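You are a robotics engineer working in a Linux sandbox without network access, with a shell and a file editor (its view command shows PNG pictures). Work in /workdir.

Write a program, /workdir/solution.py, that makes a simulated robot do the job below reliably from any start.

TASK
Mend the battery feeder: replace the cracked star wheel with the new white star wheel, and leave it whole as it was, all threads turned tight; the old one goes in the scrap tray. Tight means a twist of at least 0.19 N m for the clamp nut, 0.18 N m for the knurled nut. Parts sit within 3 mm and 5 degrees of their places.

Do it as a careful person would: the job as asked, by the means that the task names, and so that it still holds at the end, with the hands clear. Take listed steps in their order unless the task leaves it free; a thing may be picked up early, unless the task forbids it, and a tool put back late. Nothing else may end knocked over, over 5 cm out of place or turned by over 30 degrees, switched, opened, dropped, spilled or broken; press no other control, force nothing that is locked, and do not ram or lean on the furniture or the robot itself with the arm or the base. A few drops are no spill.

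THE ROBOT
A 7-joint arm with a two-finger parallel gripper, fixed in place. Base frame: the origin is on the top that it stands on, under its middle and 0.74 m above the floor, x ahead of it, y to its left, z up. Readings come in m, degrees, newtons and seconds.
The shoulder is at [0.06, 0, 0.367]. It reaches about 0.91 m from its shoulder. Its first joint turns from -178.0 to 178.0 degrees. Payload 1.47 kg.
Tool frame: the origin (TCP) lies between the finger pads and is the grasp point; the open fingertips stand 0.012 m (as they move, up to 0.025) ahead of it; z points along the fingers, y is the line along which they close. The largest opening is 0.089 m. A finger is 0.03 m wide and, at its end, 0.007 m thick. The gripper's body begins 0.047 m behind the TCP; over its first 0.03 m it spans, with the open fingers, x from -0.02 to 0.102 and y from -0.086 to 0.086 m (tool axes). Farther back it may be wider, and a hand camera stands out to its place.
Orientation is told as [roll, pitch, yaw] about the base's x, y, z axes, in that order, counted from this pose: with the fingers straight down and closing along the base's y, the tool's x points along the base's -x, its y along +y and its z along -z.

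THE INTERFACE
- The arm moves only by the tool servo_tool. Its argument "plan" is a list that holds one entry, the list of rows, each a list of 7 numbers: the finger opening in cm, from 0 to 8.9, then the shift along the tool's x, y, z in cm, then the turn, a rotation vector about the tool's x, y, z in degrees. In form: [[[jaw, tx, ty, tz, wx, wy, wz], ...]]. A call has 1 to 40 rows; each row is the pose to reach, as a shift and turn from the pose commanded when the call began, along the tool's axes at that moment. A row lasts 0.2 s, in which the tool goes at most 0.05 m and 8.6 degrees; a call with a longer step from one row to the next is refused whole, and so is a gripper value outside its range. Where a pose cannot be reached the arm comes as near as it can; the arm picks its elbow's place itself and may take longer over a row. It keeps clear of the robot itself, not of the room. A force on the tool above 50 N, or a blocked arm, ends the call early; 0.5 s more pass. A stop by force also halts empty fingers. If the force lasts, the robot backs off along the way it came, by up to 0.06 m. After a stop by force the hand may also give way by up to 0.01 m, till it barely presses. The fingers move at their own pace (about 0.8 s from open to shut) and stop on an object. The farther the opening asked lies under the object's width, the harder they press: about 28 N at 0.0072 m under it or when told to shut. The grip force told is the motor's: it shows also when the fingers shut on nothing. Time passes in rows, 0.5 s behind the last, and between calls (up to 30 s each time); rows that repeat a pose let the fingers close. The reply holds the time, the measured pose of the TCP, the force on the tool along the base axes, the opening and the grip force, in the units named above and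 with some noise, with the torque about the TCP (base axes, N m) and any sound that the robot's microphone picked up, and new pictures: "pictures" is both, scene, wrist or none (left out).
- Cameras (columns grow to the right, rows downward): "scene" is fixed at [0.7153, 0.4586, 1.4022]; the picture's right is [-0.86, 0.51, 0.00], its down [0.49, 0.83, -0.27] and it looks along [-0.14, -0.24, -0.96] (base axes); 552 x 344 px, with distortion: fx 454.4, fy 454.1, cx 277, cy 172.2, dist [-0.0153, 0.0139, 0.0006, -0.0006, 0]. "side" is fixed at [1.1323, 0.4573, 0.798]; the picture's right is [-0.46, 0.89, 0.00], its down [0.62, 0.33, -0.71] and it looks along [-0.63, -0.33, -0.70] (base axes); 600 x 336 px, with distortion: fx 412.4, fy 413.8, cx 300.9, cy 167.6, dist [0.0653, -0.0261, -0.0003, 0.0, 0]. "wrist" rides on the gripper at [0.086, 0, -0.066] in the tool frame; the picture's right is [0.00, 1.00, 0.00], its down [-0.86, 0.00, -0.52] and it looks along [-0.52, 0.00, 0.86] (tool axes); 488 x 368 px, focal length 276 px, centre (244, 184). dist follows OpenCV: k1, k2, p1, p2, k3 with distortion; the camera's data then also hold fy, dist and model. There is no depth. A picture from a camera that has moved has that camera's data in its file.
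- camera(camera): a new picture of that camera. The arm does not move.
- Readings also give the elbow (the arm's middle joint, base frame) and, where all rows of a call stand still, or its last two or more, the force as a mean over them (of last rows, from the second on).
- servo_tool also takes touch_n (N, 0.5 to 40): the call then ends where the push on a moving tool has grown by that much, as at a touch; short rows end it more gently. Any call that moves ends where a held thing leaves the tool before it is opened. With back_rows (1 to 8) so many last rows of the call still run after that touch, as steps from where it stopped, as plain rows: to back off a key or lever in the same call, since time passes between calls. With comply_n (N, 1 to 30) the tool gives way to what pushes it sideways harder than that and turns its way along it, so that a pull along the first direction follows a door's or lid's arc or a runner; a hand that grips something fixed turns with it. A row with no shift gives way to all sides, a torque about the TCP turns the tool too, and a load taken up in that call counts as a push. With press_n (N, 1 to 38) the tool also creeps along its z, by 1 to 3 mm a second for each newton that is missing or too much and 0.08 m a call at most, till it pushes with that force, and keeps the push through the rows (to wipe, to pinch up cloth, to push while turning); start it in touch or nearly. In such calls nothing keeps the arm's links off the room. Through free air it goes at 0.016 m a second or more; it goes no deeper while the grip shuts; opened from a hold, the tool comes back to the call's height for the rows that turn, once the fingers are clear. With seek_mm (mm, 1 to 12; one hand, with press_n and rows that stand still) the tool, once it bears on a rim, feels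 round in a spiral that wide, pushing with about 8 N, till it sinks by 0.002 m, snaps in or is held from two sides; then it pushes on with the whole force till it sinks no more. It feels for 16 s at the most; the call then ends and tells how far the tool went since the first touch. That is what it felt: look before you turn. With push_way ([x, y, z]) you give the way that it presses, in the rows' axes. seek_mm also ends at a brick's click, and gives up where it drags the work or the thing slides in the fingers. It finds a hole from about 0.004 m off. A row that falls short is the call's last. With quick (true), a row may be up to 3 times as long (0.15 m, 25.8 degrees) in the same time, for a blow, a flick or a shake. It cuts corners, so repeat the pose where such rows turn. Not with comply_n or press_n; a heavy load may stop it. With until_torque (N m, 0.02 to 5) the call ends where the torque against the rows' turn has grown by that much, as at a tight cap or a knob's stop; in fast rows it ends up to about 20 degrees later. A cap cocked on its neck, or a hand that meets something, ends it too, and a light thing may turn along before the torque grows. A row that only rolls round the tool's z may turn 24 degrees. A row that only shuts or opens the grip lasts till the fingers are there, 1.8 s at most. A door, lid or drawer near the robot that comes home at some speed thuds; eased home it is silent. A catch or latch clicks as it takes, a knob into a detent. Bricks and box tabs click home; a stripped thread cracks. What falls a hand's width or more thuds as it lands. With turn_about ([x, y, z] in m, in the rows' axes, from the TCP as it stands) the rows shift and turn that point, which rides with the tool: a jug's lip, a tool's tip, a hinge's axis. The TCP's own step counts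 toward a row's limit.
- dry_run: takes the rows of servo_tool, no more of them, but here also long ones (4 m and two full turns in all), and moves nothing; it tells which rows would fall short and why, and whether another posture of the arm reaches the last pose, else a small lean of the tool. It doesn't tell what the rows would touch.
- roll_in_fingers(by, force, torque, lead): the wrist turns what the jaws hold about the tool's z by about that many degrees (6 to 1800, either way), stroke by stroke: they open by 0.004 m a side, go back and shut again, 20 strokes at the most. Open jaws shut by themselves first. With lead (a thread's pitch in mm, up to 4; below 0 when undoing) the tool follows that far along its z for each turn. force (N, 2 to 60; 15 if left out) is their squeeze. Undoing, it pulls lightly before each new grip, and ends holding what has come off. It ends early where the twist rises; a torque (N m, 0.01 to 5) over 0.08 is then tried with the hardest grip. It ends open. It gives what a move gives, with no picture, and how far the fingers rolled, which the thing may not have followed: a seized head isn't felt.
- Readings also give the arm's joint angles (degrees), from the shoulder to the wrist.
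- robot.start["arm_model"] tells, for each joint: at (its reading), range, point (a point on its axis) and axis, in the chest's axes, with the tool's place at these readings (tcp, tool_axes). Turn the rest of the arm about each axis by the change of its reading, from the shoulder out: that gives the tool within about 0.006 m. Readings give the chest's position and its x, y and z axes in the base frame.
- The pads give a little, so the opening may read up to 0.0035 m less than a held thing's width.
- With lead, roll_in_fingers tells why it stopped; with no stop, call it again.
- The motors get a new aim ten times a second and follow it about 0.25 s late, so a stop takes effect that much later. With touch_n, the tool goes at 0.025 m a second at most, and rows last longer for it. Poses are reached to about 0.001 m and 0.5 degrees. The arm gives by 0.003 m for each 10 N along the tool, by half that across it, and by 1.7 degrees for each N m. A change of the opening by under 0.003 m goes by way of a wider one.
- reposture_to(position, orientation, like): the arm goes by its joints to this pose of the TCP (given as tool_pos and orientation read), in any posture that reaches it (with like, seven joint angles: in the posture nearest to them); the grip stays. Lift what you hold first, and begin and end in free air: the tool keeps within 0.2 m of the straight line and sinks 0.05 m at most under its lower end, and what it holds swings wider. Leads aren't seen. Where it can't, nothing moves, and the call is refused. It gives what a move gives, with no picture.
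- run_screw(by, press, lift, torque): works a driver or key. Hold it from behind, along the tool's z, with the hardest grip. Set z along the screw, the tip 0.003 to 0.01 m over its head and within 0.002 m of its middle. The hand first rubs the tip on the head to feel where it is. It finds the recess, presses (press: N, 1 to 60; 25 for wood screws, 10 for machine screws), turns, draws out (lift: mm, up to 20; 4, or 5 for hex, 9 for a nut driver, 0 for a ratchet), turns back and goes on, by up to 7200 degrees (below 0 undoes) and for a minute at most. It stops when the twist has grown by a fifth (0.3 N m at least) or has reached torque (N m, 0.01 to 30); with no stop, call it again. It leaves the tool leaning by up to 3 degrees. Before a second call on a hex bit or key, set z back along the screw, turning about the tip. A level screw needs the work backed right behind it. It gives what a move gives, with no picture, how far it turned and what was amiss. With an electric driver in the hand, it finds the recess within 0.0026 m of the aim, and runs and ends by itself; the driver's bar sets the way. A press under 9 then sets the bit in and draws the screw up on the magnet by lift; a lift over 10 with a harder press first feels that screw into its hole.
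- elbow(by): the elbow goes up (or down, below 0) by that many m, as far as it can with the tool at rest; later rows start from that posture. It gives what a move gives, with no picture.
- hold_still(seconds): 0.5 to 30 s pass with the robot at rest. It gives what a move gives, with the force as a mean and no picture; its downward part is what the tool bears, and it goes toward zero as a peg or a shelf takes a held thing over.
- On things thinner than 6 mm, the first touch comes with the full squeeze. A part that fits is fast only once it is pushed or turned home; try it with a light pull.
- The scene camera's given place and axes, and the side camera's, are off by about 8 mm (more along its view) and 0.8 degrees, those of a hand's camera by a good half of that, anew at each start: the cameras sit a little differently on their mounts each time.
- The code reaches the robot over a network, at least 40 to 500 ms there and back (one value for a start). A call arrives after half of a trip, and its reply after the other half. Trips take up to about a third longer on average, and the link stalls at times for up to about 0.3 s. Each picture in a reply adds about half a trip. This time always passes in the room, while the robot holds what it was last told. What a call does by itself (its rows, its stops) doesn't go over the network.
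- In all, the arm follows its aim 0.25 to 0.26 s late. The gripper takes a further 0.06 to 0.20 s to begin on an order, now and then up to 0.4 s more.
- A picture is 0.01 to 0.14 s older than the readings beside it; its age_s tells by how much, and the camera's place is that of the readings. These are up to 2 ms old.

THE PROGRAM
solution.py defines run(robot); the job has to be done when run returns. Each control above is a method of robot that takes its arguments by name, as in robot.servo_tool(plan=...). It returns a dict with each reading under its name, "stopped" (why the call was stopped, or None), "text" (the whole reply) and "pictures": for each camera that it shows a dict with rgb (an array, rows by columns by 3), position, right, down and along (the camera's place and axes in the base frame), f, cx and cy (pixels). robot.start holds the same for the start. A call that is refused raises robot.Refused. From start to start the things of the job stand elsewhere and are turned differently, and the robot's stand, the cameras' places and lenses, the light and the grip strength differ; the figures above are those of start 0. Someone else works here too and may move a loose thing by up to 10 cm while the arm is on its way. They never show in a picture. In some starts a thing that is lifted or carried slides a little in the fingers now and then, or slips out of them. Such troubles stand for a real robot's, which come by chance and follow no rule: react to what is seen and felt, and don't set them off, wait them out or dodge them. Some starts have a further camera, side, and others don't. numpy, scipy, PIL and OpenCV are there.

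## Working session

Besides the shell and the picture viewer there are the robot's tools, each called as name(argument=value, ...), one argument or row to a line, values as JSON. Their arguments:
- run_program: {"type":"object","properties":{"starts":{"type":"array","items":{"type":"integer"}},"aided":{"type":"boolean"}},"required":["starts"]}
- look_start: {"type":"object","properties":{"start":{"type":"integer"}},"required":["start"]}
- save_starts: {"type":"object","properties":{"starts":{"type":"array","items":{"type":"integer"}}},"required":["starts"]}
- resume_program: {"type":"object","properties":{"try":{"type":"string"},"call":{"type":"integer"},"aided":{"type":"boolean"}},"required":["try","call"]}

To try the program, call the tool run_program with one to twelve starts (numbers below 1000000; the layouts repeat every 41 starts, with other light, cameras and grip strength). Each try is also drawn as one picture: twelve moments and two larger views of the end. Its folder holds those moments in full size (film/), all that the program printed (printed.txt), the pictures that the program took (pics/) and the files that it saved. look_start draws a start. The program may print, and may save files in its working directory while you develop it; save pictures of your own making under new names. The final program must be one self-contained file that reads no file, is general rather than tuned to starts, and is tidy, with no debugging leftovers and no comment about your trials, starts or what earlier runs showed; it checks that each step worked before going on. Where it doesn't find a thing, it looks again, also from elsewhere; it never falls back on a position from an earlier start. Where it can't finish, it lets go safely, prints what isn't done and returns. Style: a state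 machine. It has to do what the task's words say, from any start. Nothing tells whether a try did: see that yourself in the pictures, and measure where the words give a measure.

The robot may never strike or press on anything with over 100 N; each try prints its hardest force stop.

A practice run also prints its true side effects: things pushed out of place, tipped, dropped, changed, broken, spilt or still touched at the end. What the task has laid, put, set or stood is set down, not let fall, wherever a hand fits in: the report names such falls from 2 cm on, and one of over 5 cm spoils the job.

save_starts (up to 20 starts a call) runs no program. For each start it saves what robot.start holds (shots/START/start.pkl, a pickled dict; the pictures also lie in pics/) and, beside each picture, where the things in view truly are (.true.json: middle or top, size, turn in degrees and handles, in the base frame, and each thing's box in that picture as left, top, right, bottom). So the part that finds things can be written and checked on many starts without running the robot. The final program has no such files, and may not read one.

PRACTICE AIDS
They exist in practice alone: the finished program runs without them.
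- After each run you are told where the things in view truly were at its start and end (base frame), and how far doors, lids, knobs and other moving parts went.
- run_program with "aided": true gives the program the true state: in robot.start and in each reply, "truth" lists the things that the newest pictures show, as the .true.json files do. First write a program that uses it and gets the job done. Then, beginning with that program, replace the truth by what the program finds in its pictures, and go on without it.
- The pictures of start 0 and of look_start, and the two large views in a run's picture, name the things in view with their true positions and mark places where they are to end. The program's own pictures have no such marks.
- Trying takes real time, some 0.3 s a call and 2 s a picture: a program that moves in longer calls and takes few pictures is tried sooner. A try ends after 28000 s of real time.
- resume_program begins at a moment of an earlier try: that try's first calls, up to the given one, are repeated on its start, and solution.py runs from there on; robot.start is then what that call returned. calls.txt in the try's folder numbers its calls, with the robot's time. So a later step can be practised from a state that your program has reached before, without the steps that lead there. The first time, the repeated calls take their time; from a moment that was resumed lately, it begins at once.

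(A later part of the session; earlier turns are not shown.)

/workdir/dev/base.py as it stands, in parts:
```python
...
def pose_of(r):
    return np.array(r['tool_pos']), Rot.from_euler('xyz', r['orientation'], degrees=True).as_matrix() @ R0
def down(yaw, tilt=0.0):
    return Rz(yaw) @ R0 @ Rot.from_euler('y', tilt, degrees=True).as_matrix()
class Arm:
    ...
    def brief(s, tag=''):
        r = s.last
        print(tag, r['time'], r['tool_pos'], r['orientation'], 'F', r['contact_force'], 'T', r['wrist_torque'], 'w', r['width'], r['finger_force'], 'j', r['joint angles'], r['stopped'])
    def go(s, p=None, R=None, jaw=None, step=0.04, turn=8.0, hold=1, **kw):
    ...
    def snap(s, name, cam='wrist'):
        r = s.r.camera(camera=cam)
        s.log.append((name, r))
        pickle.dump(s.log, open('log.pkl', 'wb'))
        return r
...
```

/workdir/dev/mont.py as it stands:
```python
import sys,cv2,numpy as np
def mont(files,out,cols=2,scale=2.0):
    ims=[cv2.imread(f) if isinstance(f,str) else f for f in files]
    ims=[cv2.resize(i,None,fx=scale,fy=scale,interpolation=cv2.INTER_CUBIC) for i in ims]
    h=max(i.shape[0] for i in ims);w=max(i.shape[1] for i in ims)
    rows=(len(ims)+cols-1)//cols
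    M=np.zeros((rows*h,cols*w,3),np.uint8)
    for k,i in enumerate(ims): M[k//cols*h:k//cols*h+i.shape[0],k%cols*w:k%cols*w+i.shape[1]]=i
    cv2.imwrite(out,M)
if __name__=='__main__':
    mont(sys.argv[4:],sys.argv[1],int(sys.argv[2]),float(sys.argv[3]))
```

run_program(
  starts=[0],
  aided=true,
)

```text
start 0: the program ran to its end; ended at 193 s after 13 calls; force stops 0; side effects: feeder nut1 is still touched; picture: runs/004_start0/film.png
truly, at the start (base frame, m): star wheel middle [0.256, 0.161, 0.011], turned 179.0 degrees; star wheel middle [0.5, 0.13, 0.069], turned 180.0 degrees; clamp disc middle [0.5, 0.13, 0.085], turned 180.0 degrees; guard bar middle [0.5, 0.13, 0.12], turned 180.0 degrees; knurled nut middle [0.602, 0.13, 0.134], turned -180.0 degrees; knurled nut middle [0.398, 0.13, 0.134], turned 180.0 degrees; cracked star wheel middle [0.5, 0.13, 0.031], turned 180.0 degrees; scrap tray top [0.79, 0.05, 0.004], turned -180.0 degrees
truly, at the end (base frame, m): star wheel middle [0.256, 0.161, 0.011], turned 179.0 degrees; star wheel middle [0.5, 0.13, 0.069], turned 180.0 degrees; clamp disc middle [0.5, 0.13, 0.085], turned 180.0 degrees; guard bar middle [0.5, 0.13, 0.12], turned 180.0 degrees; clamp nut middle [0.5, 0.13, 0.102], turned 180.0 degrees; knurled nut middle [0.602, 0.13, 0.134], turned -180.0 degrees; knurled nut middle [0.398, 0.13, 0.145], turned -179.0 degrees; cracked star wheel middle [0.5, 0.13, 0.031], turned 180.0 degrees; scrap tray top [0.79, 0.05, 0.004], turned -180.0 degrees; leaflet middle [0.504, -0.194, 0.133], turned 168.0 degrees; scrap tray middle [0.79, 0.05, 0.018], turned -180.0 degrees
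 3.5 [0.396, 0.1281, 0.3007] [-0.1, 0.1, -89.7] F [-0.1, -0.1, -0.8] T [0.0, -0.03, 0.0] w 0.0889 0.0 j [28.6, -19.8, -7.3, 141.1, -2.8, 58.5, -67.1] None
 5.4 [0.3987, 0.1305, 0.1903] [0.0, 0.1, -90.2] F [-1.1, 0.3, -0.7] T [-0.04, -0.01, -0.03] w 0.0454 0.0 j [28.7, -6.6, -7.8, 149.6, -1.3, 36.9, -67.7] None
 7.9 [0.3983, 0.1312, 0.1519] [0.3, -0.2, -90.2] F [0.5, 0.2, 0.0] T [0.0, 0.01, -0.04] w 0.0454 0.0 j [28.9, -0.1, -7.6, 151.0, -0.7, 28.9, -68.0] None
 10.7 [0.3979, 0.1311, 0.152] [0.2, -0.2, -90.1] F [-2.1, 0.2, 0.7] T [0.01, 0.02, 0.0] w 0.0276 28.3 j [28.9, -0.2, -7.6, 151.1, -0.7, 29.0, -68.0] None
time: 71.0
tool_pos: [0.3977, 0.1301, 0.1539]
orientation: [1.1, -0.3, -90.1]
contact_force: [0.7, -0.6, -0.4]
mean force: [-0.27, -0.2, -0.09]
wrist_torque: [-0.01, 0.01, -0.01]
width: 0.041
finger_force: 0.1
joint angles: [17.0, -1.0, 4.3, 151.8, -1.2, 28.3, -67.6]
elbow: [0.1041, 0.0182, 0.6601]
chest position: [0.0002, -0.0, 0.367]
chest axes: [[1.0, 0.0, 0.0], [0.0, 1.0, 0.0], [0.0, 0.0, 1.0]]
fingers rolled: -720.0
strokes: 5
    knurled nut [0.602, 0.13, 0.134] [0.028, 0.028, 0.019] -180.0 0 [0.125, 0.144]
    knurled nut [0.398, 0.13, 0.136] [0.028, 0.028, 0.019] 180.0 0 [0.127, 0.146]
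time: 132.3
tool_pos: [0.3987, 0.1296, 0.1562]
orientation: [0.7, -0.1, -89.9]
contact_force: [0.0, 0.4, -0.6]
mean force: [-0.13, 0.0, -0.03]
wrist_torque: [0.0, 0.0, 0.02]
width: 0.041
finger_force: 0.1
joint angles: [13.8, -1.2, 7.3, 151.4, -0.5, 29.2, -68.6]
elbow: [0.1042, 0.0173, 0.6608]
chest position: [0.0002, -0.0, 0.367]
chest axes: [[1.0, 0.0, 0.0], [0.0, 1.0, 0.0], [0.0, 0.0, 1.0]]
fingers rolled: -720.0
strokes: 5
    knurled nut [0.602, 0.13, 0.134] [0.028, 0.028, 0.019] -180.0 0 [0.125, 0.144]
    knurled nut [0.398, 0.13, 0.138] [0.028, 0.028, 0.019] -179.0 0 [0.129, 0.148]
time: 192.7
tool_pos: [0.3982, 0.1309, 0.1637]
orientation: [0.8, -0.2, -90.0]
contact_force: [-0.2, -0.4, -0.1]
wrist_torque: [-0.06, -0.02, -0.01]
width: 0.0275
finger_force: 28.2
joint angles: [12.5, -2.6, 8.9, 151.2, -0.1, 30.6, -68.6]
elbow: [0.0954, 0.0166, 0.6636]
chest position: [0.0002, -0.0, 0.367]
chest axes: [[1.0, 0.0, 0.0], [0.0, 1.0, 0.0], [0.0, 0.0, 1.0]]
fingers rolled: -720.0
strokes: 5
stopped: it has come off its thread and is still held
    knurled nut [0.602, 0.13, 0.134] [0.028, 0.028, 0.019] -180.0 0 [0.125, 0.144]
    knurled nut [0.398, 0.13, 0.145] [0.028, 0.028, 0.019] -179.0 0 [0.136, 0.155]
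```

```bash
cd /workdir; python3 dev/mont.py v/m.png 3 1.3 $(ls runs/004_start0/pics/*wrist.png | tail -n +2 ); cat >> dev/base.py <<'EOF'
    def fine(s, p, R=None, tol=0.0003, **kw):
        p = np.array(p, float)
        R = pose_of(s.last)[1] if R is None else R
        s.go(p, R, hold=2, **kw)
        for k in range(4):
            q, Q = pose_of(s.last)
            if np.linalg.norm(q - p) < tol and np.degrees(Rot.from_matrix(Q.T @ R).magnitude()) < 0.2: break
            s.go(p, R, hold=2)
        return k
def tr(r, names=None):
    for t in r.get('truth', []):
        if names is None or t['name'] in names: print('   ', t['name'], t.get('centre', t.get('top')), t.get('size'), t.get('yaw'), t.get('tilt'), t.get('foot_top_z'))
EOF
cat dev/base.py > solution.py; cat >> solution.py <<'EOF'
def setdown(a, xy, zhigh, ztouch, yaw, jaw_open):
    p, R = pose_of(a.last)
    a.go([p[0], p[1], p[2] + 0.025], step=0.005)
    a.go([p[0], p[1], zhigh], hold=2); a.snap('held')
    a.go([*xy, zhigh], down(yaw))
    a.fine([*xy, ztouch + 0.012], down(yaw))
    a.go([*xy, ztouch - 0.01], step=0.002, touch_n=4); a.brief('touch')
    a.go(jaw=jaw_open, hold=2)
    a.go([*xy, ztouch + 0.05], hold=2); r = a.snap('placed'); tr(r)
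    a.go([*xy, 0.22])
def run(robot):
    a = Arm(robot); a.jaw = 0
    setdown(a, (0.40, 0.28), 0.20, 0.027, -90, 5)
    a.go([0.602, 0.13, 0.22], down(-90))
    print(a.fine([0.602, 0.13, 0.153], down(-90))); a.brief()
    a.go(jaw=0, hold=2); a.brief()
    for k in range(3):
        a.last = robot.roll_in_fingers(by=-1800, force=30, lead=-1.0); print(a.last['text'][-120:]); a.brief()
        if a.last['finger_force'] > 3: break
    setdown(a, (0.46, 0.28), 0.20, 0.027, -90, 5)
    a.go([0.398, 0.13, 0.22], down(-90)); a.fine([0.398, 0.13, 0.18], down(-90)); a.snap('stud')
    a.go([0.5, 0.13, 0.22], down(0), jaw=7)
    a.fine([0.5, 0.13, 0.138], down(0)); a.brief(); a.snap('bar')
    a.go(jaw=0, hold=3); a.brief()
    setdown(a, (0.65, 0.28), 0.20, 0.026, 0, 7)
    a.go([0.5, 0.13, 0.22], down(-90)); a.fine([0.5, 0.13, 0.16], down(-90)); tr(a.snap('clamp'))
EOF
```

```text
(no output)
```

resume_program(
  try="004_start0",
  call=12,
  aided=true,
)

```text
start 0: the program ran to its end; ended at 490 s after 74 calls; force stops 0; side effects: none; picture: runs/005_start0/film.png
truly, at the start (base frame, m): star wheel middle [0.256, 0.161, 0.011], turned 179.0 degrees; star wheel middle [0.5, 0.13, 0.069], turned 180.0 degrees; clamp disc middle [0.5, 0.13, 0.085], turned 180.0 degrees; guard bar middle [0.5, 0.13, 0.12], turned 180.0 degrees; knurled nut middle [0.602, 0.13, 0.134], turned -180.0 degrees; knurled nut middle [0.398, 0.13, 0.134], turned 180.0 degrees; cracked star wheel middle [0.5, 0.13, 0.031], turned 180.0 degrees; scrap tray top [0.79, 0.05, 0.004], turned -180.0 degrees
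truly, at the end (base frame, m): star wheel middle [0.256, 0.161, 0.011], turned 179.0 degrees; star wheel middle [0.5, 0.13, 0.069], turned 180.0 degrees; clamp disc middle [0.5, 0.13, 0.085], turned 180.0 degrees; guard bar middle [0.65, 0.28, 0.005], turned 180.0 degrees; clamp nut middle [0.5, 0.13, 0.102], turned 180.0 degrees; knurled nut middle [0.461, 0.281, 0.01], turned 180.0 degrees; knurled nut middle [0.398, 0.28, 0.01], turned -179.0 degrees; cracked star wheel middle [0.5, 0.13, 0.031], turned 180.0 degrees; scrap tray top [0.79, 0.05, 0.004], turned -180.0 degrees; leaflet middle [0.504, -0.194, 0.133], turned 168.0 degrees; scrap tray middle [0.79, 0.05, 0.018], turned -180.0 degrees
019] 180.0 0 [0.0, 0.019]
    knurled nut [0.398, 0.28, 0.01] [0.028, 0.028, 0.019] -179.0 0 [0.0, 0.019]
    cracked star wheel [0.5, 0.13, 0.031] [0.125, 0.125, 0.022] 180.0 0 [0.02, 0.042]
    scrap tray [0.79, 0.05, 0.004] [0.194, 0.174] -180.0 None None
    scrap tray [0.79, 0.05, 0.018] [0.2, 0.18, 0.035] -180.0 0 [0.0, 0.035]
 452.3 [0.5009, 0.1307, 0.1379] [-0.3, 0.1, 0.2] F [0.3, 0.1, 1.0] T [0.04, 0.02, 0.02] w 0.07 0.1 j [-4.6, 18.1, 20.8, 130.4, -12.1, 33.3, -154.7] None
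 454.9 [0.5008, 0.1307, 0.1379] [-0.4, 0.0, 0.2] F [-0.2, 0.5, 0.2] T [-0.03, 0.07, 0.0] w 0.0483 27.7 j [-4.6, 18.0, 20.8, 130.5, -12.2, 33.3, -154.7] None
touch 472.2 [0.6512, 0.2802, 0.0233] [0.0, 0.0, 0.0] F [0.8, 0.4, -0.8] T [0.01, 0.02, -0.01] w 0.0483 27.3 j [13.1, 63.5, 17.6, 73.1, -22.0, 46.6, -143.3] stopped in row 10: the force on the tool changed by as much as was asked; the commanded pose now lies on the row's line, as far along as the tool got
    star wheel [0.256, 0.161, 0.011] [0.125, 0.125, 0.022] 179.0 0 [0.0, 0.022]
    star wheel [0.5, 0.13, 0.069] [0.125, 0.125, 0.022] 180.0 0 [0.058, 0.08]
    clamp disc [0.5, 0.13, 0.085] [0.042, 0.04, 0.01] 180.0 0 [0.08, 0.09]
    guard bar [0.65, 0.28, 0.005] [0.236, 0.048, 0.01] 180.0 0 [0.0, 0.01]
    knurled nut [0.461, 0.281, 0.01] [0.028, 0.028, 0.019] 180.0 0 [0.0, 0.019]
    knurled nut [0.398, 0.28, 0.01] [0.028, 0.028, 0.019] -179.0 0 [0.0, 0.019]
    cracked star wheel [0.5, 0.13, 0.031] [0.125, 0.125, 0.022] 180.0 0 [0.02, 0.042]
    scrap tray [0.79, 0.05, 0.004] [0.194, 0.174] -180.0 None None
    scrap tray [0.79, 0.05, 0.018] [0.2, 0.18, 0.035] -180.0 0 [0.0, 0.035]
    star wheel [0.256, 0.161, 0.011] [0.125, 0.125, 0.022] 179.0 0 [0.0, 0.022]
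    star wheel [0.5, 0.13, 0.069] [0.125, 0.125, 0.022] 180.0 0 [0.058, 0.08]
    clamp disc [0.5, 0.13, 0.085] [0.042, 0.04, 0.01] 180.0 0 [0.08, 0.09]
    guard bar [0.65, 0.28, 0.005] [0.236, 0.048, 0.01] 180.0 0 [0.0, 0.01]
    clamp nut [0.5, 0.13, 0.102] [0.036, 0.036, 0.022] 180.0 0 [0.091, 0.113]
    knurled nut [0.461, 0.281, 0.01] [0.028, 0.028, 0.019] 180.0 0 [0.0, 0.019]
    knurled nut [0.398, 0.28, 0.01] [0.028, 0.028, 0.019] -179.0 0 [0.0, 0.019]
    cracked star wheel [0.5, 0.13, 0.031] [0.125, 0.125, 0.022] 180.0 0 [0.02, 0.042]
    scrap tray [0.79, 0.05, 0.004] [0.194, 0.174] -180.0 None None
    leaflet [0.504, -0.194, 0.133] [0.42, 0.193, 0.265] 168.0 0 [0.0, 0.265]
    scrap tray [0.79, 0.05, 0.018] [0.2, 0.18, 0.035] -180.0 0 [0.0, 0.035]
```

View /workdir/v/m.png

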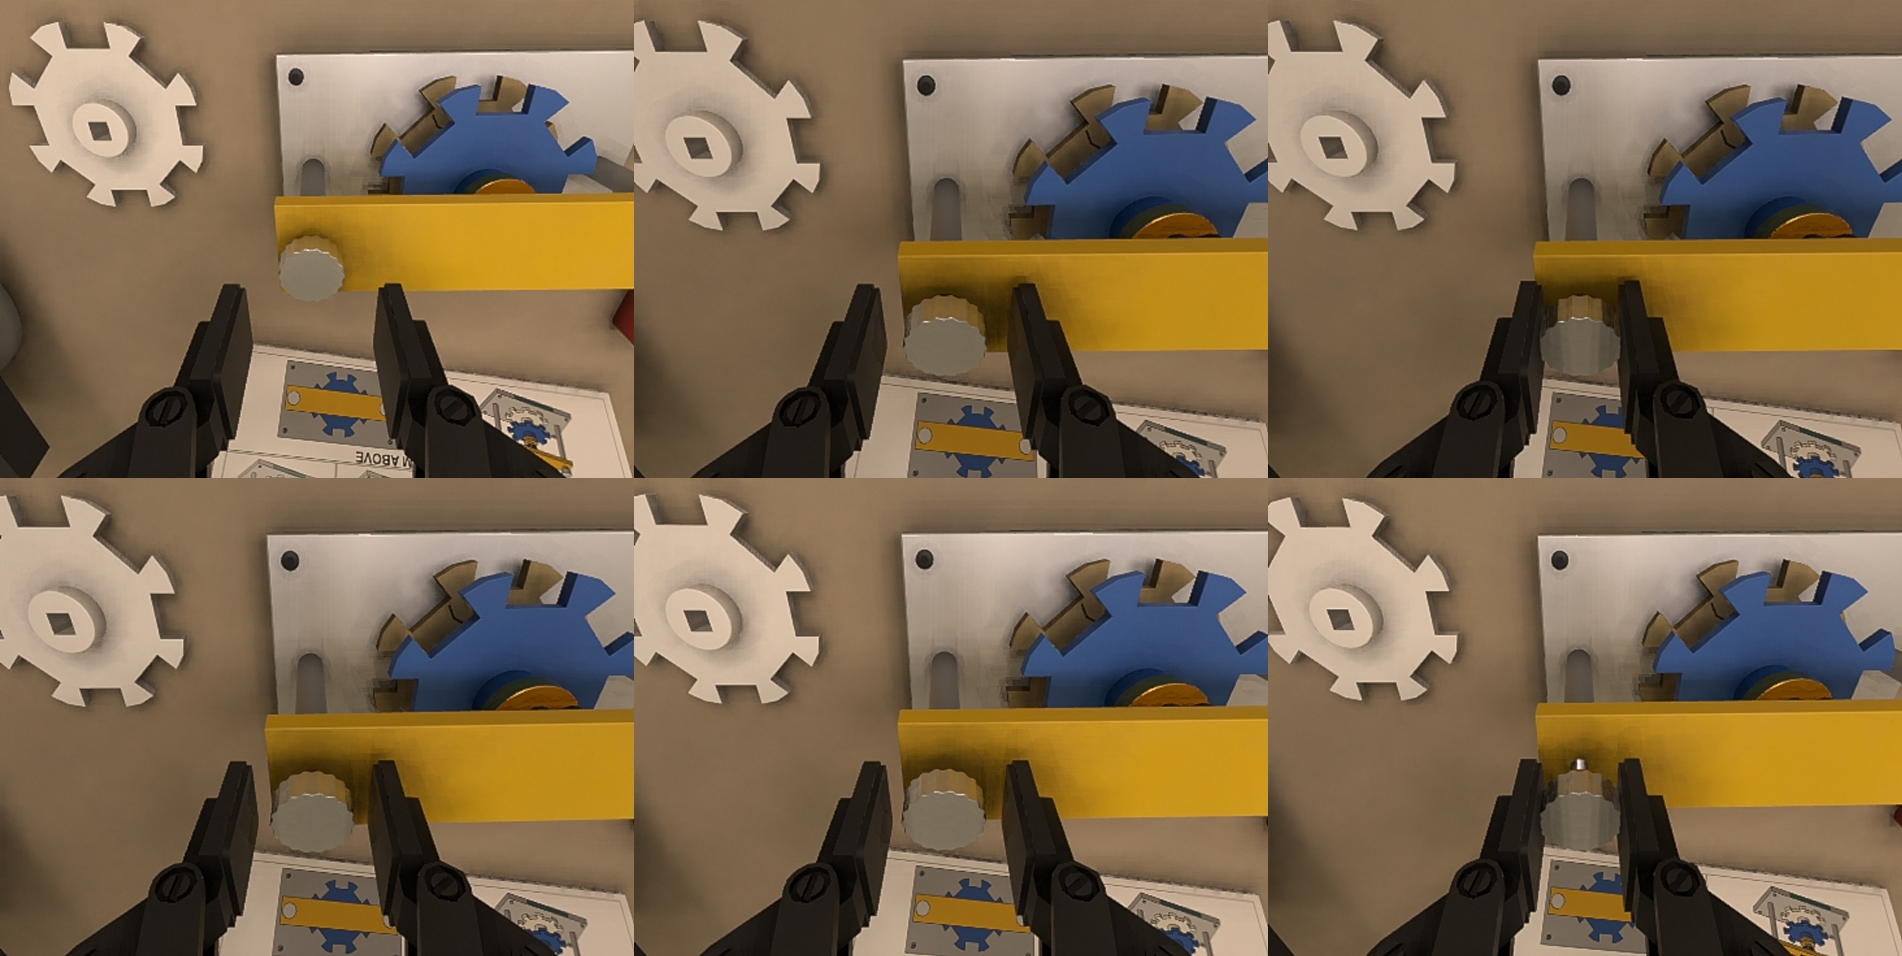

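```bash
cd /workdir; grep -v '^    ' runs/005_start0/printed.txt | cut -c1-260; ls runs/005_start0/pics; python3 dev/mont.py v/m.png 3 1.3 $(ls runs/005_start0/pics/*wrist.png | tail -n 9 )
```

```text
touch 208.0 [0.3983, 0.2807, 0.0286] [0.3, 0.2, -90.1] F [-0.5, -0.2, 0.6] T [-0.02, 0.01, 0.01] w 0.0276 28.1 j [28.6, 32.8, 8.5, 132.6, -17.7, 15.2, -37.0] stopped in row 8: the force on the tool changed by as much as was asked; the commanded pose now lies o
3
 223.4 [0.6028, 0.1294, 0.1531] [-0.1, 0.3, -89.9] F [0.0, 0.5, 0.9] T [0.01, -0.01, 0.03] w 0.05 0.0 j [5.0, 30.0, 9.2, 107.0, -6.1, 43.6, -72.7] None
 225.3 [0.6023, 0.1295, 0.153] [-0.2, 0.3, -89.9] F [-1.3, 0.1, 1.0] T [-0.03, 0.05, 0.02] w 0.0275 28.2 j [5.0, 30.0, 9.2, 107.0, -6.1, 43.7, -72.7] None
 [0.0002, -0.0, 0.367]
chest axes: [[1.0, 0.0, 0.0], [0.0, 1.0, 0.0], [0.0, 0.0, 1.0]]
fingers rolled: -830.0
strokes: 6
 289.8 [0.6019, 0.1301, 0.1548] [0.0, -0.1, 20.5] F [-0.1, 0.0, -0.2] T [0.01, 0.03, -0.01] w 0.0407 0.0 j [-19.2, 35.6, 36.9, 106.0, -28.0, 47.7, -168.7] None
 [0.0002, -0.0, 0.367]
chest axes: [[1.0, 0.0, 0.0], [0.0, 1.0, 0.0], [0.0, 0.0, 1.0]]
fingers rolled: -900.0
strokes: 6
 363.3 [0.6015, 0.1299, 0.1586] [-0.8, 0.2, 20.6] F [0.0, 0.2, -0.3] T [0.0, 0.03, 0.02] w 0.0412 0.1 j [-20.2, 35.8, 38.5, 105.7, -30.0, 49.1, -167.2] None
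0.0, 1.0, 0.0], [0.0, 0.0, 1.0]]
fingers rolled: -540.0
strokes: 4
stopped: it has come off its thread and is still held
 407.5 [0.6012, 0.1311, 0.165] [-0.3, -0.5, 21.1] F [0.1, 0.0, 0.2] T [0.02, 0.01, 0.0] w 0.0278 28.5 j [-21.4, 35.0, 39.6, 106.3, -29.4, 48.7, -168.1] it has come off its thread and is still held
touch 425.5 [0.4596, 0.2809, 0.0288] [0.2, 0.3, -89.9] F [-0.3, 0.2, -0.9] T [0.0, 0.0, 0.0] w 0.0278 28.0 j [14.7, 39.4, 18.0, 121.1, -29.0, 23.3, -34.4] stopped in row 7: the force on the tool changed by as much as was asked; the commanded pose now lies on t
 452.3 [0.5009, 0.1307, 0.1379] [-0.3, 0.1, 0.2] F [0.3, 0.1, 1.0] T [0.04, 0.02, 0.02] w 0.07 0.1 j [-4.6, 18.1, 20.8, 130.4, -12.1, 33.3, -154.7] None
 454.9 [0.5008, 0.1307, 0.1379] [-0.4, 0.0, 0.2] F [-0.2, 0.5, 0.2] T [-0.03, 0.07, 0.0] w 0.0483 27.7 j [-4.6, 18.0, 20.8, 130.5, -12.2, 33.3, -154.7] None
touch 472.2 [0.6512, 0.2802, 0.0233] [0.0, 0.0, 0.0] F [0.8, 0.4, -0.8] T [0.01, 0.02, -0.01] w 0.0483 27.3 j [13.1, 63.5, 17.6, 73.1, -22.0, 46.6, -143.3] stopped in row 10: the force on the tool changed by as much as was asked; the commanded pose now lies on
021_wrist.json
021_wrist.png
032_wrist.json
032_wrist.png
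051_wrist.json
051_wrist.png
061_wrist.json
061_wrist.png
070_wrist.json
070_wrist.png
078_wrist.json
078_wrist.png
082_wrist.json
082_wrist.png
092_wrist.json
092_wrist.png
101_wrist.json
101_wrist.png
```

View /workdir/v/m.png

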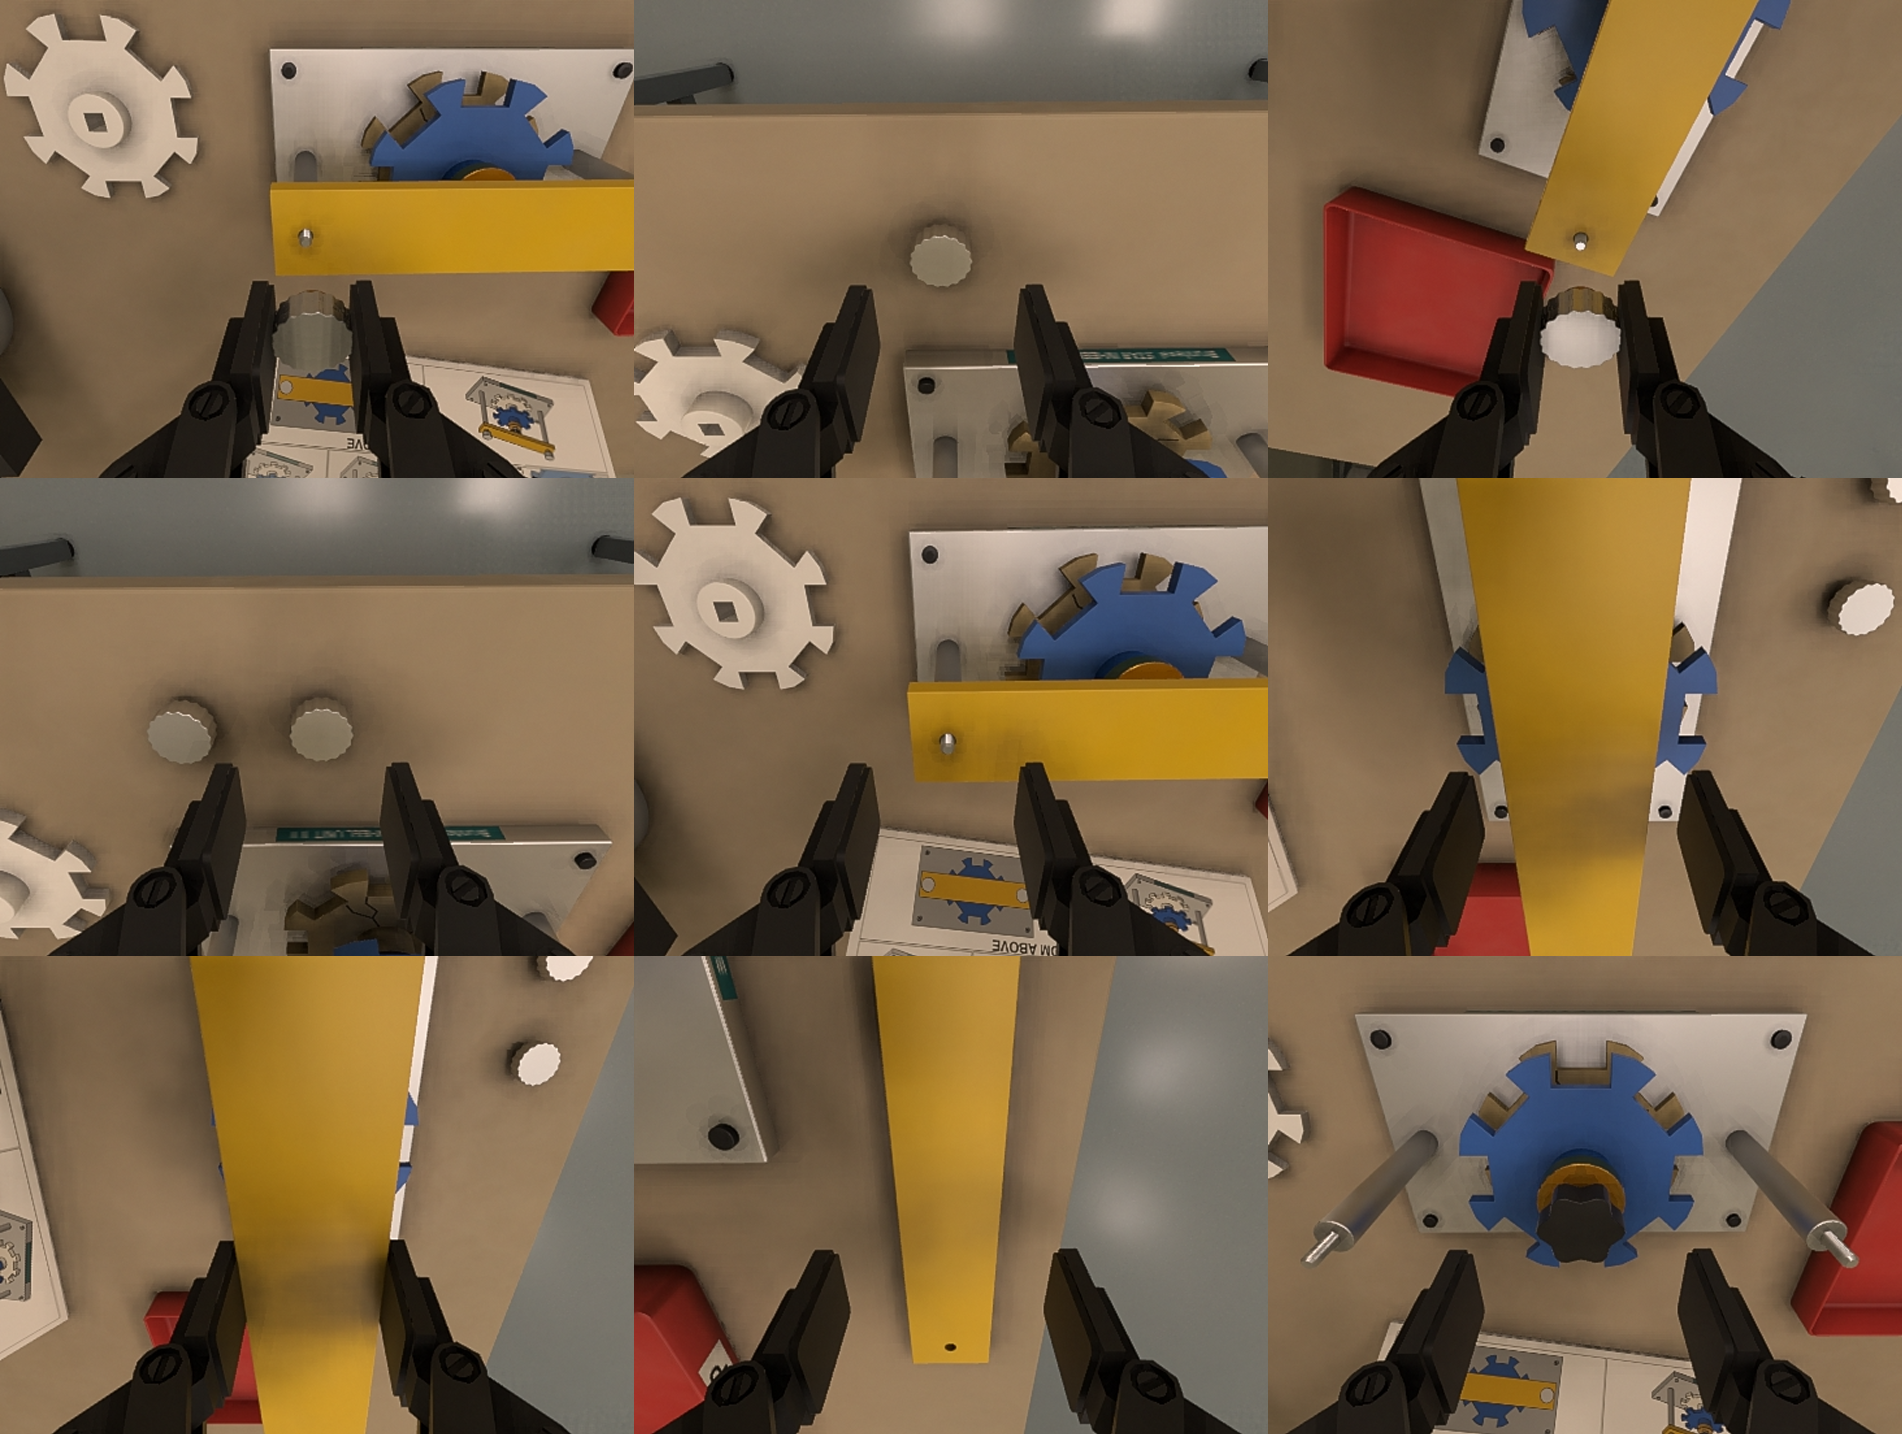

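```bash
cd /workdir; cat >> dev/base.py <<'EOF'
def setdown(a, xy, zhigh, ztouch, yaw, jaw_open, lift=0.025):
    p, R = pose_of(a.last)
    a.go([p[0], p[1], p[2] + lift], step=0.005)
    a.go([p[0], p[1], zhigh], hold=2); a.snap('held')
    a.go([*xy, zhigh], down(yaw))
    a.go([*xy, ztouch + 0.012], down(yaw), hold=2)
    a.go([*xy, ztouch - 0.01], step=0.002, touch_n=4); a.brief('touch')
    a.go(jaw=jaw_open, hold=2)
    a.go([*xy, ztouch + 0.05], hold=2); r = a.snap('placed')
    a.go([*xy, 0.20])
EOF
cat dev/base.py > solution.py; cat >> solution.py <<'EOF'
def run(robot):
    a = Arm(robot); a.jaw = 5.5
    a.go(hold=1) if 'tool_pos' in robot.start else None
    a.go([0.5, 0.13, 0.12], down(-90), step=0.01, hold=2); a.brief()
    a.go(jaw=0, hold=2); a.brief()
    for k in range(5):
        a.last = robot.roll_in_fingers(by=-1800, force=30, lead=-1.25); print(a.last['text'][-80:]); a.brief()
        tr(a.snap('roll'), ['clamp nut'])
        if a.last['finger_force'] > 3: break
    setdown(a, (0.80, 0.28), 0.18, 0.029, -90, 5.5)
    a.go([0.5, 0.13, 0.20], down(-90), jaw=6); a.go([0.5, 0.13, 0.14], down(-90), hold=2); tr(a.snap('disc'), ['clamp disc'])
    a.go([0.5, 0.13, 0.104], down(-90), step=0.01, hold=2); a.go(jaw=0, hold=2); a.brief()
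    setdown(a, (0.33, 0.28), 0.18, 0.024, -90, 5.5)
    a.go([0.5, 0.13, 0.20], down(-90), jaw=5.5); a.go([0.5, 0.13, 0.14], down(-90), hold=2); tr(a.snap('blue'), ['star wheel'])
    a.go([0.5, 0.13, 0.093], down(-90), step=0.01, hold=2); a.go(jaw=0, hold=2); a.brief()
    setdown(a, (0.62, -0.02), 0.20, 0.035, -90, 5.5, 0.05)
    a.go([0.5, 0.13, 0.20], down(-90), jaw=5.5); a.go([0.5, 0.13, 0.12], down(-90), hold=2); tr(a.snap('spacer'))
EOF
```

```text
(no output)
```

resume_program(
  try="005_start0",
  call=73,
  aided=true,
)

```text
start 0: the program crashed; ended at 645 s after 14 calls; force stops 0; side effects: feeder knob is still touched; picture: runs/006_start0/film.png
truly, at the start (base frame, m): star wheel middle [0.256, 0.161, 0.011], turned 179.0 degrees; star wheel middle [0.5, 0.13, 0.069], turned 180.0 degrees; clamp disc middle [0.5, 0.13, 0.085], turned 180.0 degrees; guard bar middle [0.5, 0.13, 0.12], turned 180.0 degrees; knurled nut middle [0.602, 0.13, 0.134], turned -180.0 degrees; knurled nut middle [0.398, 0.13, 0.134], turned 180.0 degrees; cracked star wheel middle [0.5, 0.13, 0.031], turned 180.0 degrees; scrap tray top [0.79, 0.05, 0.004], turned -180.0 degrees
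truly, at the end (base frame, m): star wheel middle [0.256, 0.161, 0.011], turned 179.0 degrees; star wheel middle [0.5, 0.13, 0.069], turned -179.0 degrees; clamp disc middle [0.5, 0.129, 0.085], turned -165.0 degrees; guard bar middle [0.65, 0.282, 0.005], turned 179.0 degrees; clamp nut middle [0.738, 0.246, 0.158], turned -20.0 degrees; knurled nut middle [0.462, 0.281, 0.01], turned 178.0 degrees; knurled nut middle [0.398, 0.28, 0.01], turned -179.0 degrees; cracked star wheel middle [0.5, 0.13, 0.031], turned -180.0 degrees; scrap tray top [0.79, 0.05, 0.004], turned -180.0 degrees; scrap tray middle [0.79, 0.05, 0.018], turned -180.0 degrees
 474.2 [0.5001, 0.1301, 0.1207] [-0.1, -0.1, -90.2] F [0.2, 0.0, -0.6] T [0.0, 0.0, 0.02] w 0.0543 0.0 j [11.9, 19.3, 4.5, 131.0, -3.2, 30.0, -71.0] None
 476.0 [0.5003, 0.1302, 0.1207] [-0.1, -0.1, -90.1] F [-1.1, -0.3, 0.1] T [-0.04, 0.02, 0.03] w 0.0351 28.3 j [11.8, 19.3, 4.5, 130.9, -3.2, 30.0, -71.0] None
, 0.0, 0.0], [0.0, 1.0, 0.0], [0.0, 0.0, 1.0]]
fingers rolled: -840.0
strokes: 6
 542.2 [0.5003, 0.1308, 0.1246] [0.0, -0.2, 29.4] F [-0.4, 0.9, 0.6] T [0.0, 0.02, 0.01] w 0.0517 0.0 j [-26.1, 25.3, 41.5, 129.7, -30.0, 34.4, -171.4] None
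    clamp nut [0.5, 0.13, 0.105] [0.036, 0.036, 0.022] 75.0 0 [0.094, 0.116]
, 0.0, 0.0], [0.0, 1.0, 0.0], [0.0, 0.0, 1.0]]
fingers rolled: -900.0
strokes: 6
 617.7 [0.4999, 0.1301, 0.1278] [-0.3, 0.9, 29.5] F [0.1, -0.3, 0.3] T [-0.03, 0.03, 0.0] w 0.0517 0.0 j [-26.4, 25.3, 42.4, 128.9, -29.9, 36.5, -171.4] None
    clamp nut [0.5, 0.13, 0.108] [0.036, 0.036, 0.022] -105.0 0 [0.097, 0.119]
 rolled: -180.0
strokes: 2
stopped: it has come off its thread and is still held
 635.8 [0.5008, 0.1304, 0.1327] [-0.3, 0.9, 29.3] F [0.1, -0.1, 0.4] T [0.01, -0.02, 0.02] w 0.0353 27.5 j [-26.8, 24.6, 42.8, 128.8, -29.0, 37.0, -171.9] it has come off its thread and is still held
    clamp nut [0.501, 0.13, 0.113] [0.036, 0.036, 0.022] 75.0 1 [0.102, 0.124]
Traceback (most recent call last):
  File "solution.py", line 68, in run
    setdown(a, (0.80, 0.28), 0.18, 0.029, -90, 5.5)
    ~~~~~~~^^^^^^^^^^^^^^^^^^^^^^^^^^^^^^^^^^^^^^^^
  File "solution.py", line 55, in setdown
    a.go([*xy, ztouch - 0.01], step=0.002, touch_n=4); a.brief('touch')
    ~~~~^^^^^^^^^^^^^^^^^^^^^^^^^^^^^^^^^^^^^^^^^^^^^
  File "solution.py", line 23, in go
    assert n + hold <= 40, n
           ^^^^^^^^^^^^^^
AssertionError: 87
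```

```bash
cd /workdir; d=$(ls -d runs/* | tail -1); cut -c1-220 $d/printed.txt; python3 dev/mont.py v/m.png 4 1 $(ls $d/pics/*wrist.png | tail -n 16 )
```

```text
 474.2 [0.5001, 0.1301, 0.1207] [-0.1, -0.1, -90.2] F [0.2, 0.0, -0.6] T [0.0, 0.0, 0.02] w 0.0543 0.0 j [11.9, 19.3, 4.5, 131.0, -3.2, 30.0, -71.0] None
 476.0 [0.5003, 0.1302, 0.1207] [-0.1, -0.1, -90.1] F [-1.1, -0.3, 0.1] T [-0.04, 0.02, 0.03] w 0.0351 28.3 j [11.8, 19.3, 4.5, 130.9, -3.2, 30.0, -71.0] None
, 0.0, 0.0], [0.0, 1.0, 0.0], [0.0, 0.0, 1.0]]
fingers rolled: -840.0
strokes: 6
 542.2 [0.5003, 0.1308, 0.1246] [0.0, -0.2, 29.4] F [-0.4, 0.9, 0.6] T [0.0, 0.02, 0.01] w 0.0517 0.0 j [-26.1, 25.3, 41.5, 129.7, -30.0, 34.4, -171.4] None
    clamp nut [0.5, 0.13, 0.105] [0.036, 0.036, 0.022] 75.0 0 [0.094, 0.116]
, 0.0, 0.0], [0.0, 1.0, 0.0], [0.0, 0.0, 1.0]]
fingers rolled: -900.0
strokes: 6
 617.7 [0.4999, 0.1301, 0.1278] [-0.3, 0.9, 29.5] F [0.1, -0.3, 0.3] T [-0.03, 0.03, 0.0] w 0.0517 0.0 j [-26.4, 25.3, 42.4, 128.9, -29.9, 36.5, -171.4] None
    clamp nut [0.5, 0.13, 0.108] [0.036, 0.036, 0.022] -105.0 0 [0.097, 0.119]
 rolled: -180.0
strokes: 2
stopped: it has come off its thread and is still held
 635.8 [0.5008, 0.1304, 0.1327] [-0.3, 0.9, 29.3] F [0.1, -0.1, 0.4] T [0.01, -0.02, 0.02] w 0.0353 27.5 j [-26.8, 24.6, 42.8, 128.8, -29.0, 37.0, -171.9] it has come off its thread and is still held
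    clamp nut [0.501, 0.13, 0.113] [0.036, 0.036, 0.022] 75.0 1 [0.102, 0.124]
Traceback (most recent call last):
  File "solution.py", line 68, in run
    setdown(a, (0.80, 0.28), 0.18, 0.029, -90, 5.5)
    ~~~~~~~^^^^^^^^^^^^^^^^^^^^^^^^^^^^^^^^^^^^^^^^
  File "solution.py", line 55, in setdown
    a.go([*xy, ztouch - 0.01], step=0.002, touch_n=4); a.brief('touch')
    ~~~~^^^^^^^^^^^^^^^^^^^^^^^^^^^^^^^^^^^^^^^^^^^^^
  File "solution.py", line 23, in go
    assert n + hold <= 40, n
           ^^^^^^^^^^^^^^
AssertionError: 87
```

View /workdir/v/m.png

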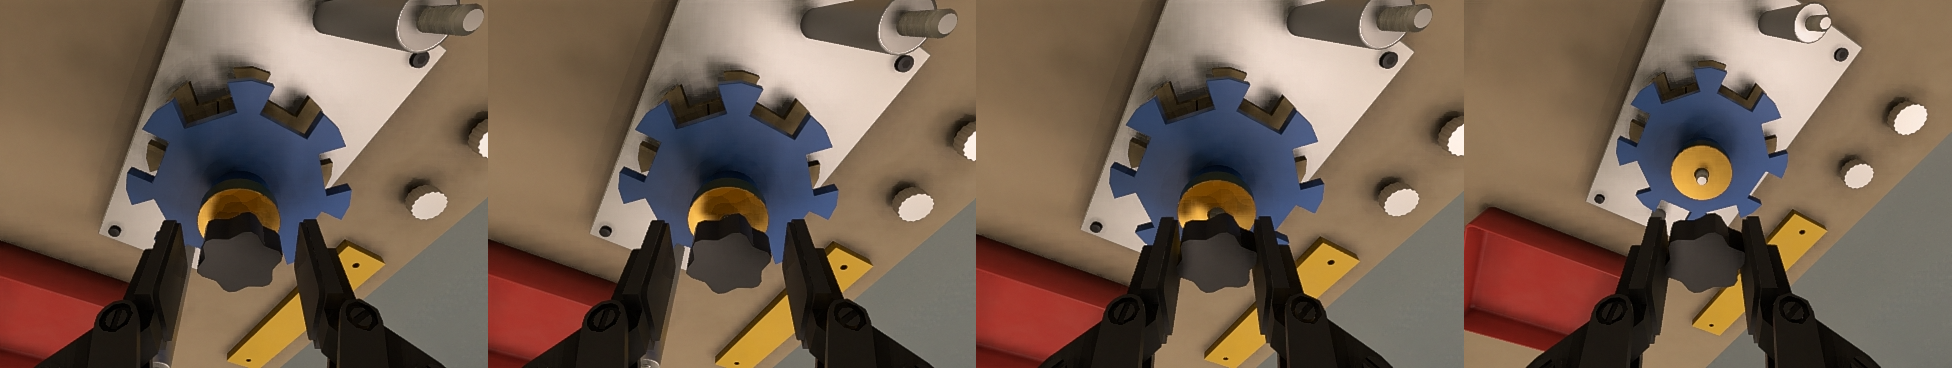

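```bash
cd /workdir; cat > dev/geo.py <<'EOF'
import numpy as np, cv2, pickle, json
def project(p, X):
    X = np.asarray(X, float) - p['position']
    x = X @ p['right']; y = X @ p['down']; z = X @ p['along']
    x = x / z; y = y / z
    if 'dist' in p:
        k1, k2, p1, p2, k3 = p['dist']; r2 = x * x + y * y; g = 1 + r2 * (k1 + r2 * (k2 + r2 * k3))
        x, y = x * g + 2 * p1 * x * y + p2 * (r2 + 2 * x * x), y * g + p1 * (r2 + 2 * y * y) + 2 * p2 * x * y
    return np.stack([p['cx'] + p['f'] * x, p['cy'] + p.get('fy', p['f']) * y], -1)
def truth(i):
    th = {}
    import glob
    for f in glob.glob(f'shots/{i}/pics/*.true.json'):
        for t in json.load(open(f))['things']:
            p = t.get('centre', t.get('top'))
            n = t['name']
            if n == 'star wheel': n = 'white' if p[2] < .03 else 'blue'
            th[n] = t
    return th
def rect(p, c, yaw, xr, yr, z, res):
    xs = np.arange(xr[0], xr[1], res); ys = np.arange(yr[1], yr[0], -res)
    X, Y = np.meshgrid(xs, ys); a = np.radians(yaw)
    W = np.stack([c[0] + X * np.cos(a) - Y * np.sin(a), c[1] + X * np.sin(a) + Y * np.cos(a), np.full_like(X, z)], -1)
    uv = project(p, W).astype(np.float32)
    return cv2.remap(p['rgb'][..., ::-1], uv[..., 0], uv[..., 1], cv2.INTER_CUBIC)
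EOF
python3 -c "
import sys; sys.path.insert(0,'dev')
from geo import *; from mont import mont
ims=[]
for i in [0,1,3,5,6,11,12,24,25,35,38,39]:
    s=pickle.load(open(f'shots/{i}/start.pkl','rb')); t=truth(i)['guard bar']
    im=rect(s['pictures']['scene'],t['centre'],t['yaw'],(-.75,.75),(-.35,.55),0,0.0025)
    for x in np.arange(-.7,.71,.1): cv2.line(im,(int((x+.75)/.0025),0),(int((x+.75)/.0025),8),(0,255,0))
    for y in np.arange(-.3,.51,.1): cv2.line(im,(0,int((.55-y)/.0025)),(600 if abs(y+.2)<.01 else 8,int((.55-y)/.0025)),(0,255,0))
    cv2.putText(im,str(i),(20,30),0,.8,(0,255,255),2); ims.append(im)
mont(ims,'v/m.png',3,1)
"
```

```text
(no output)
```

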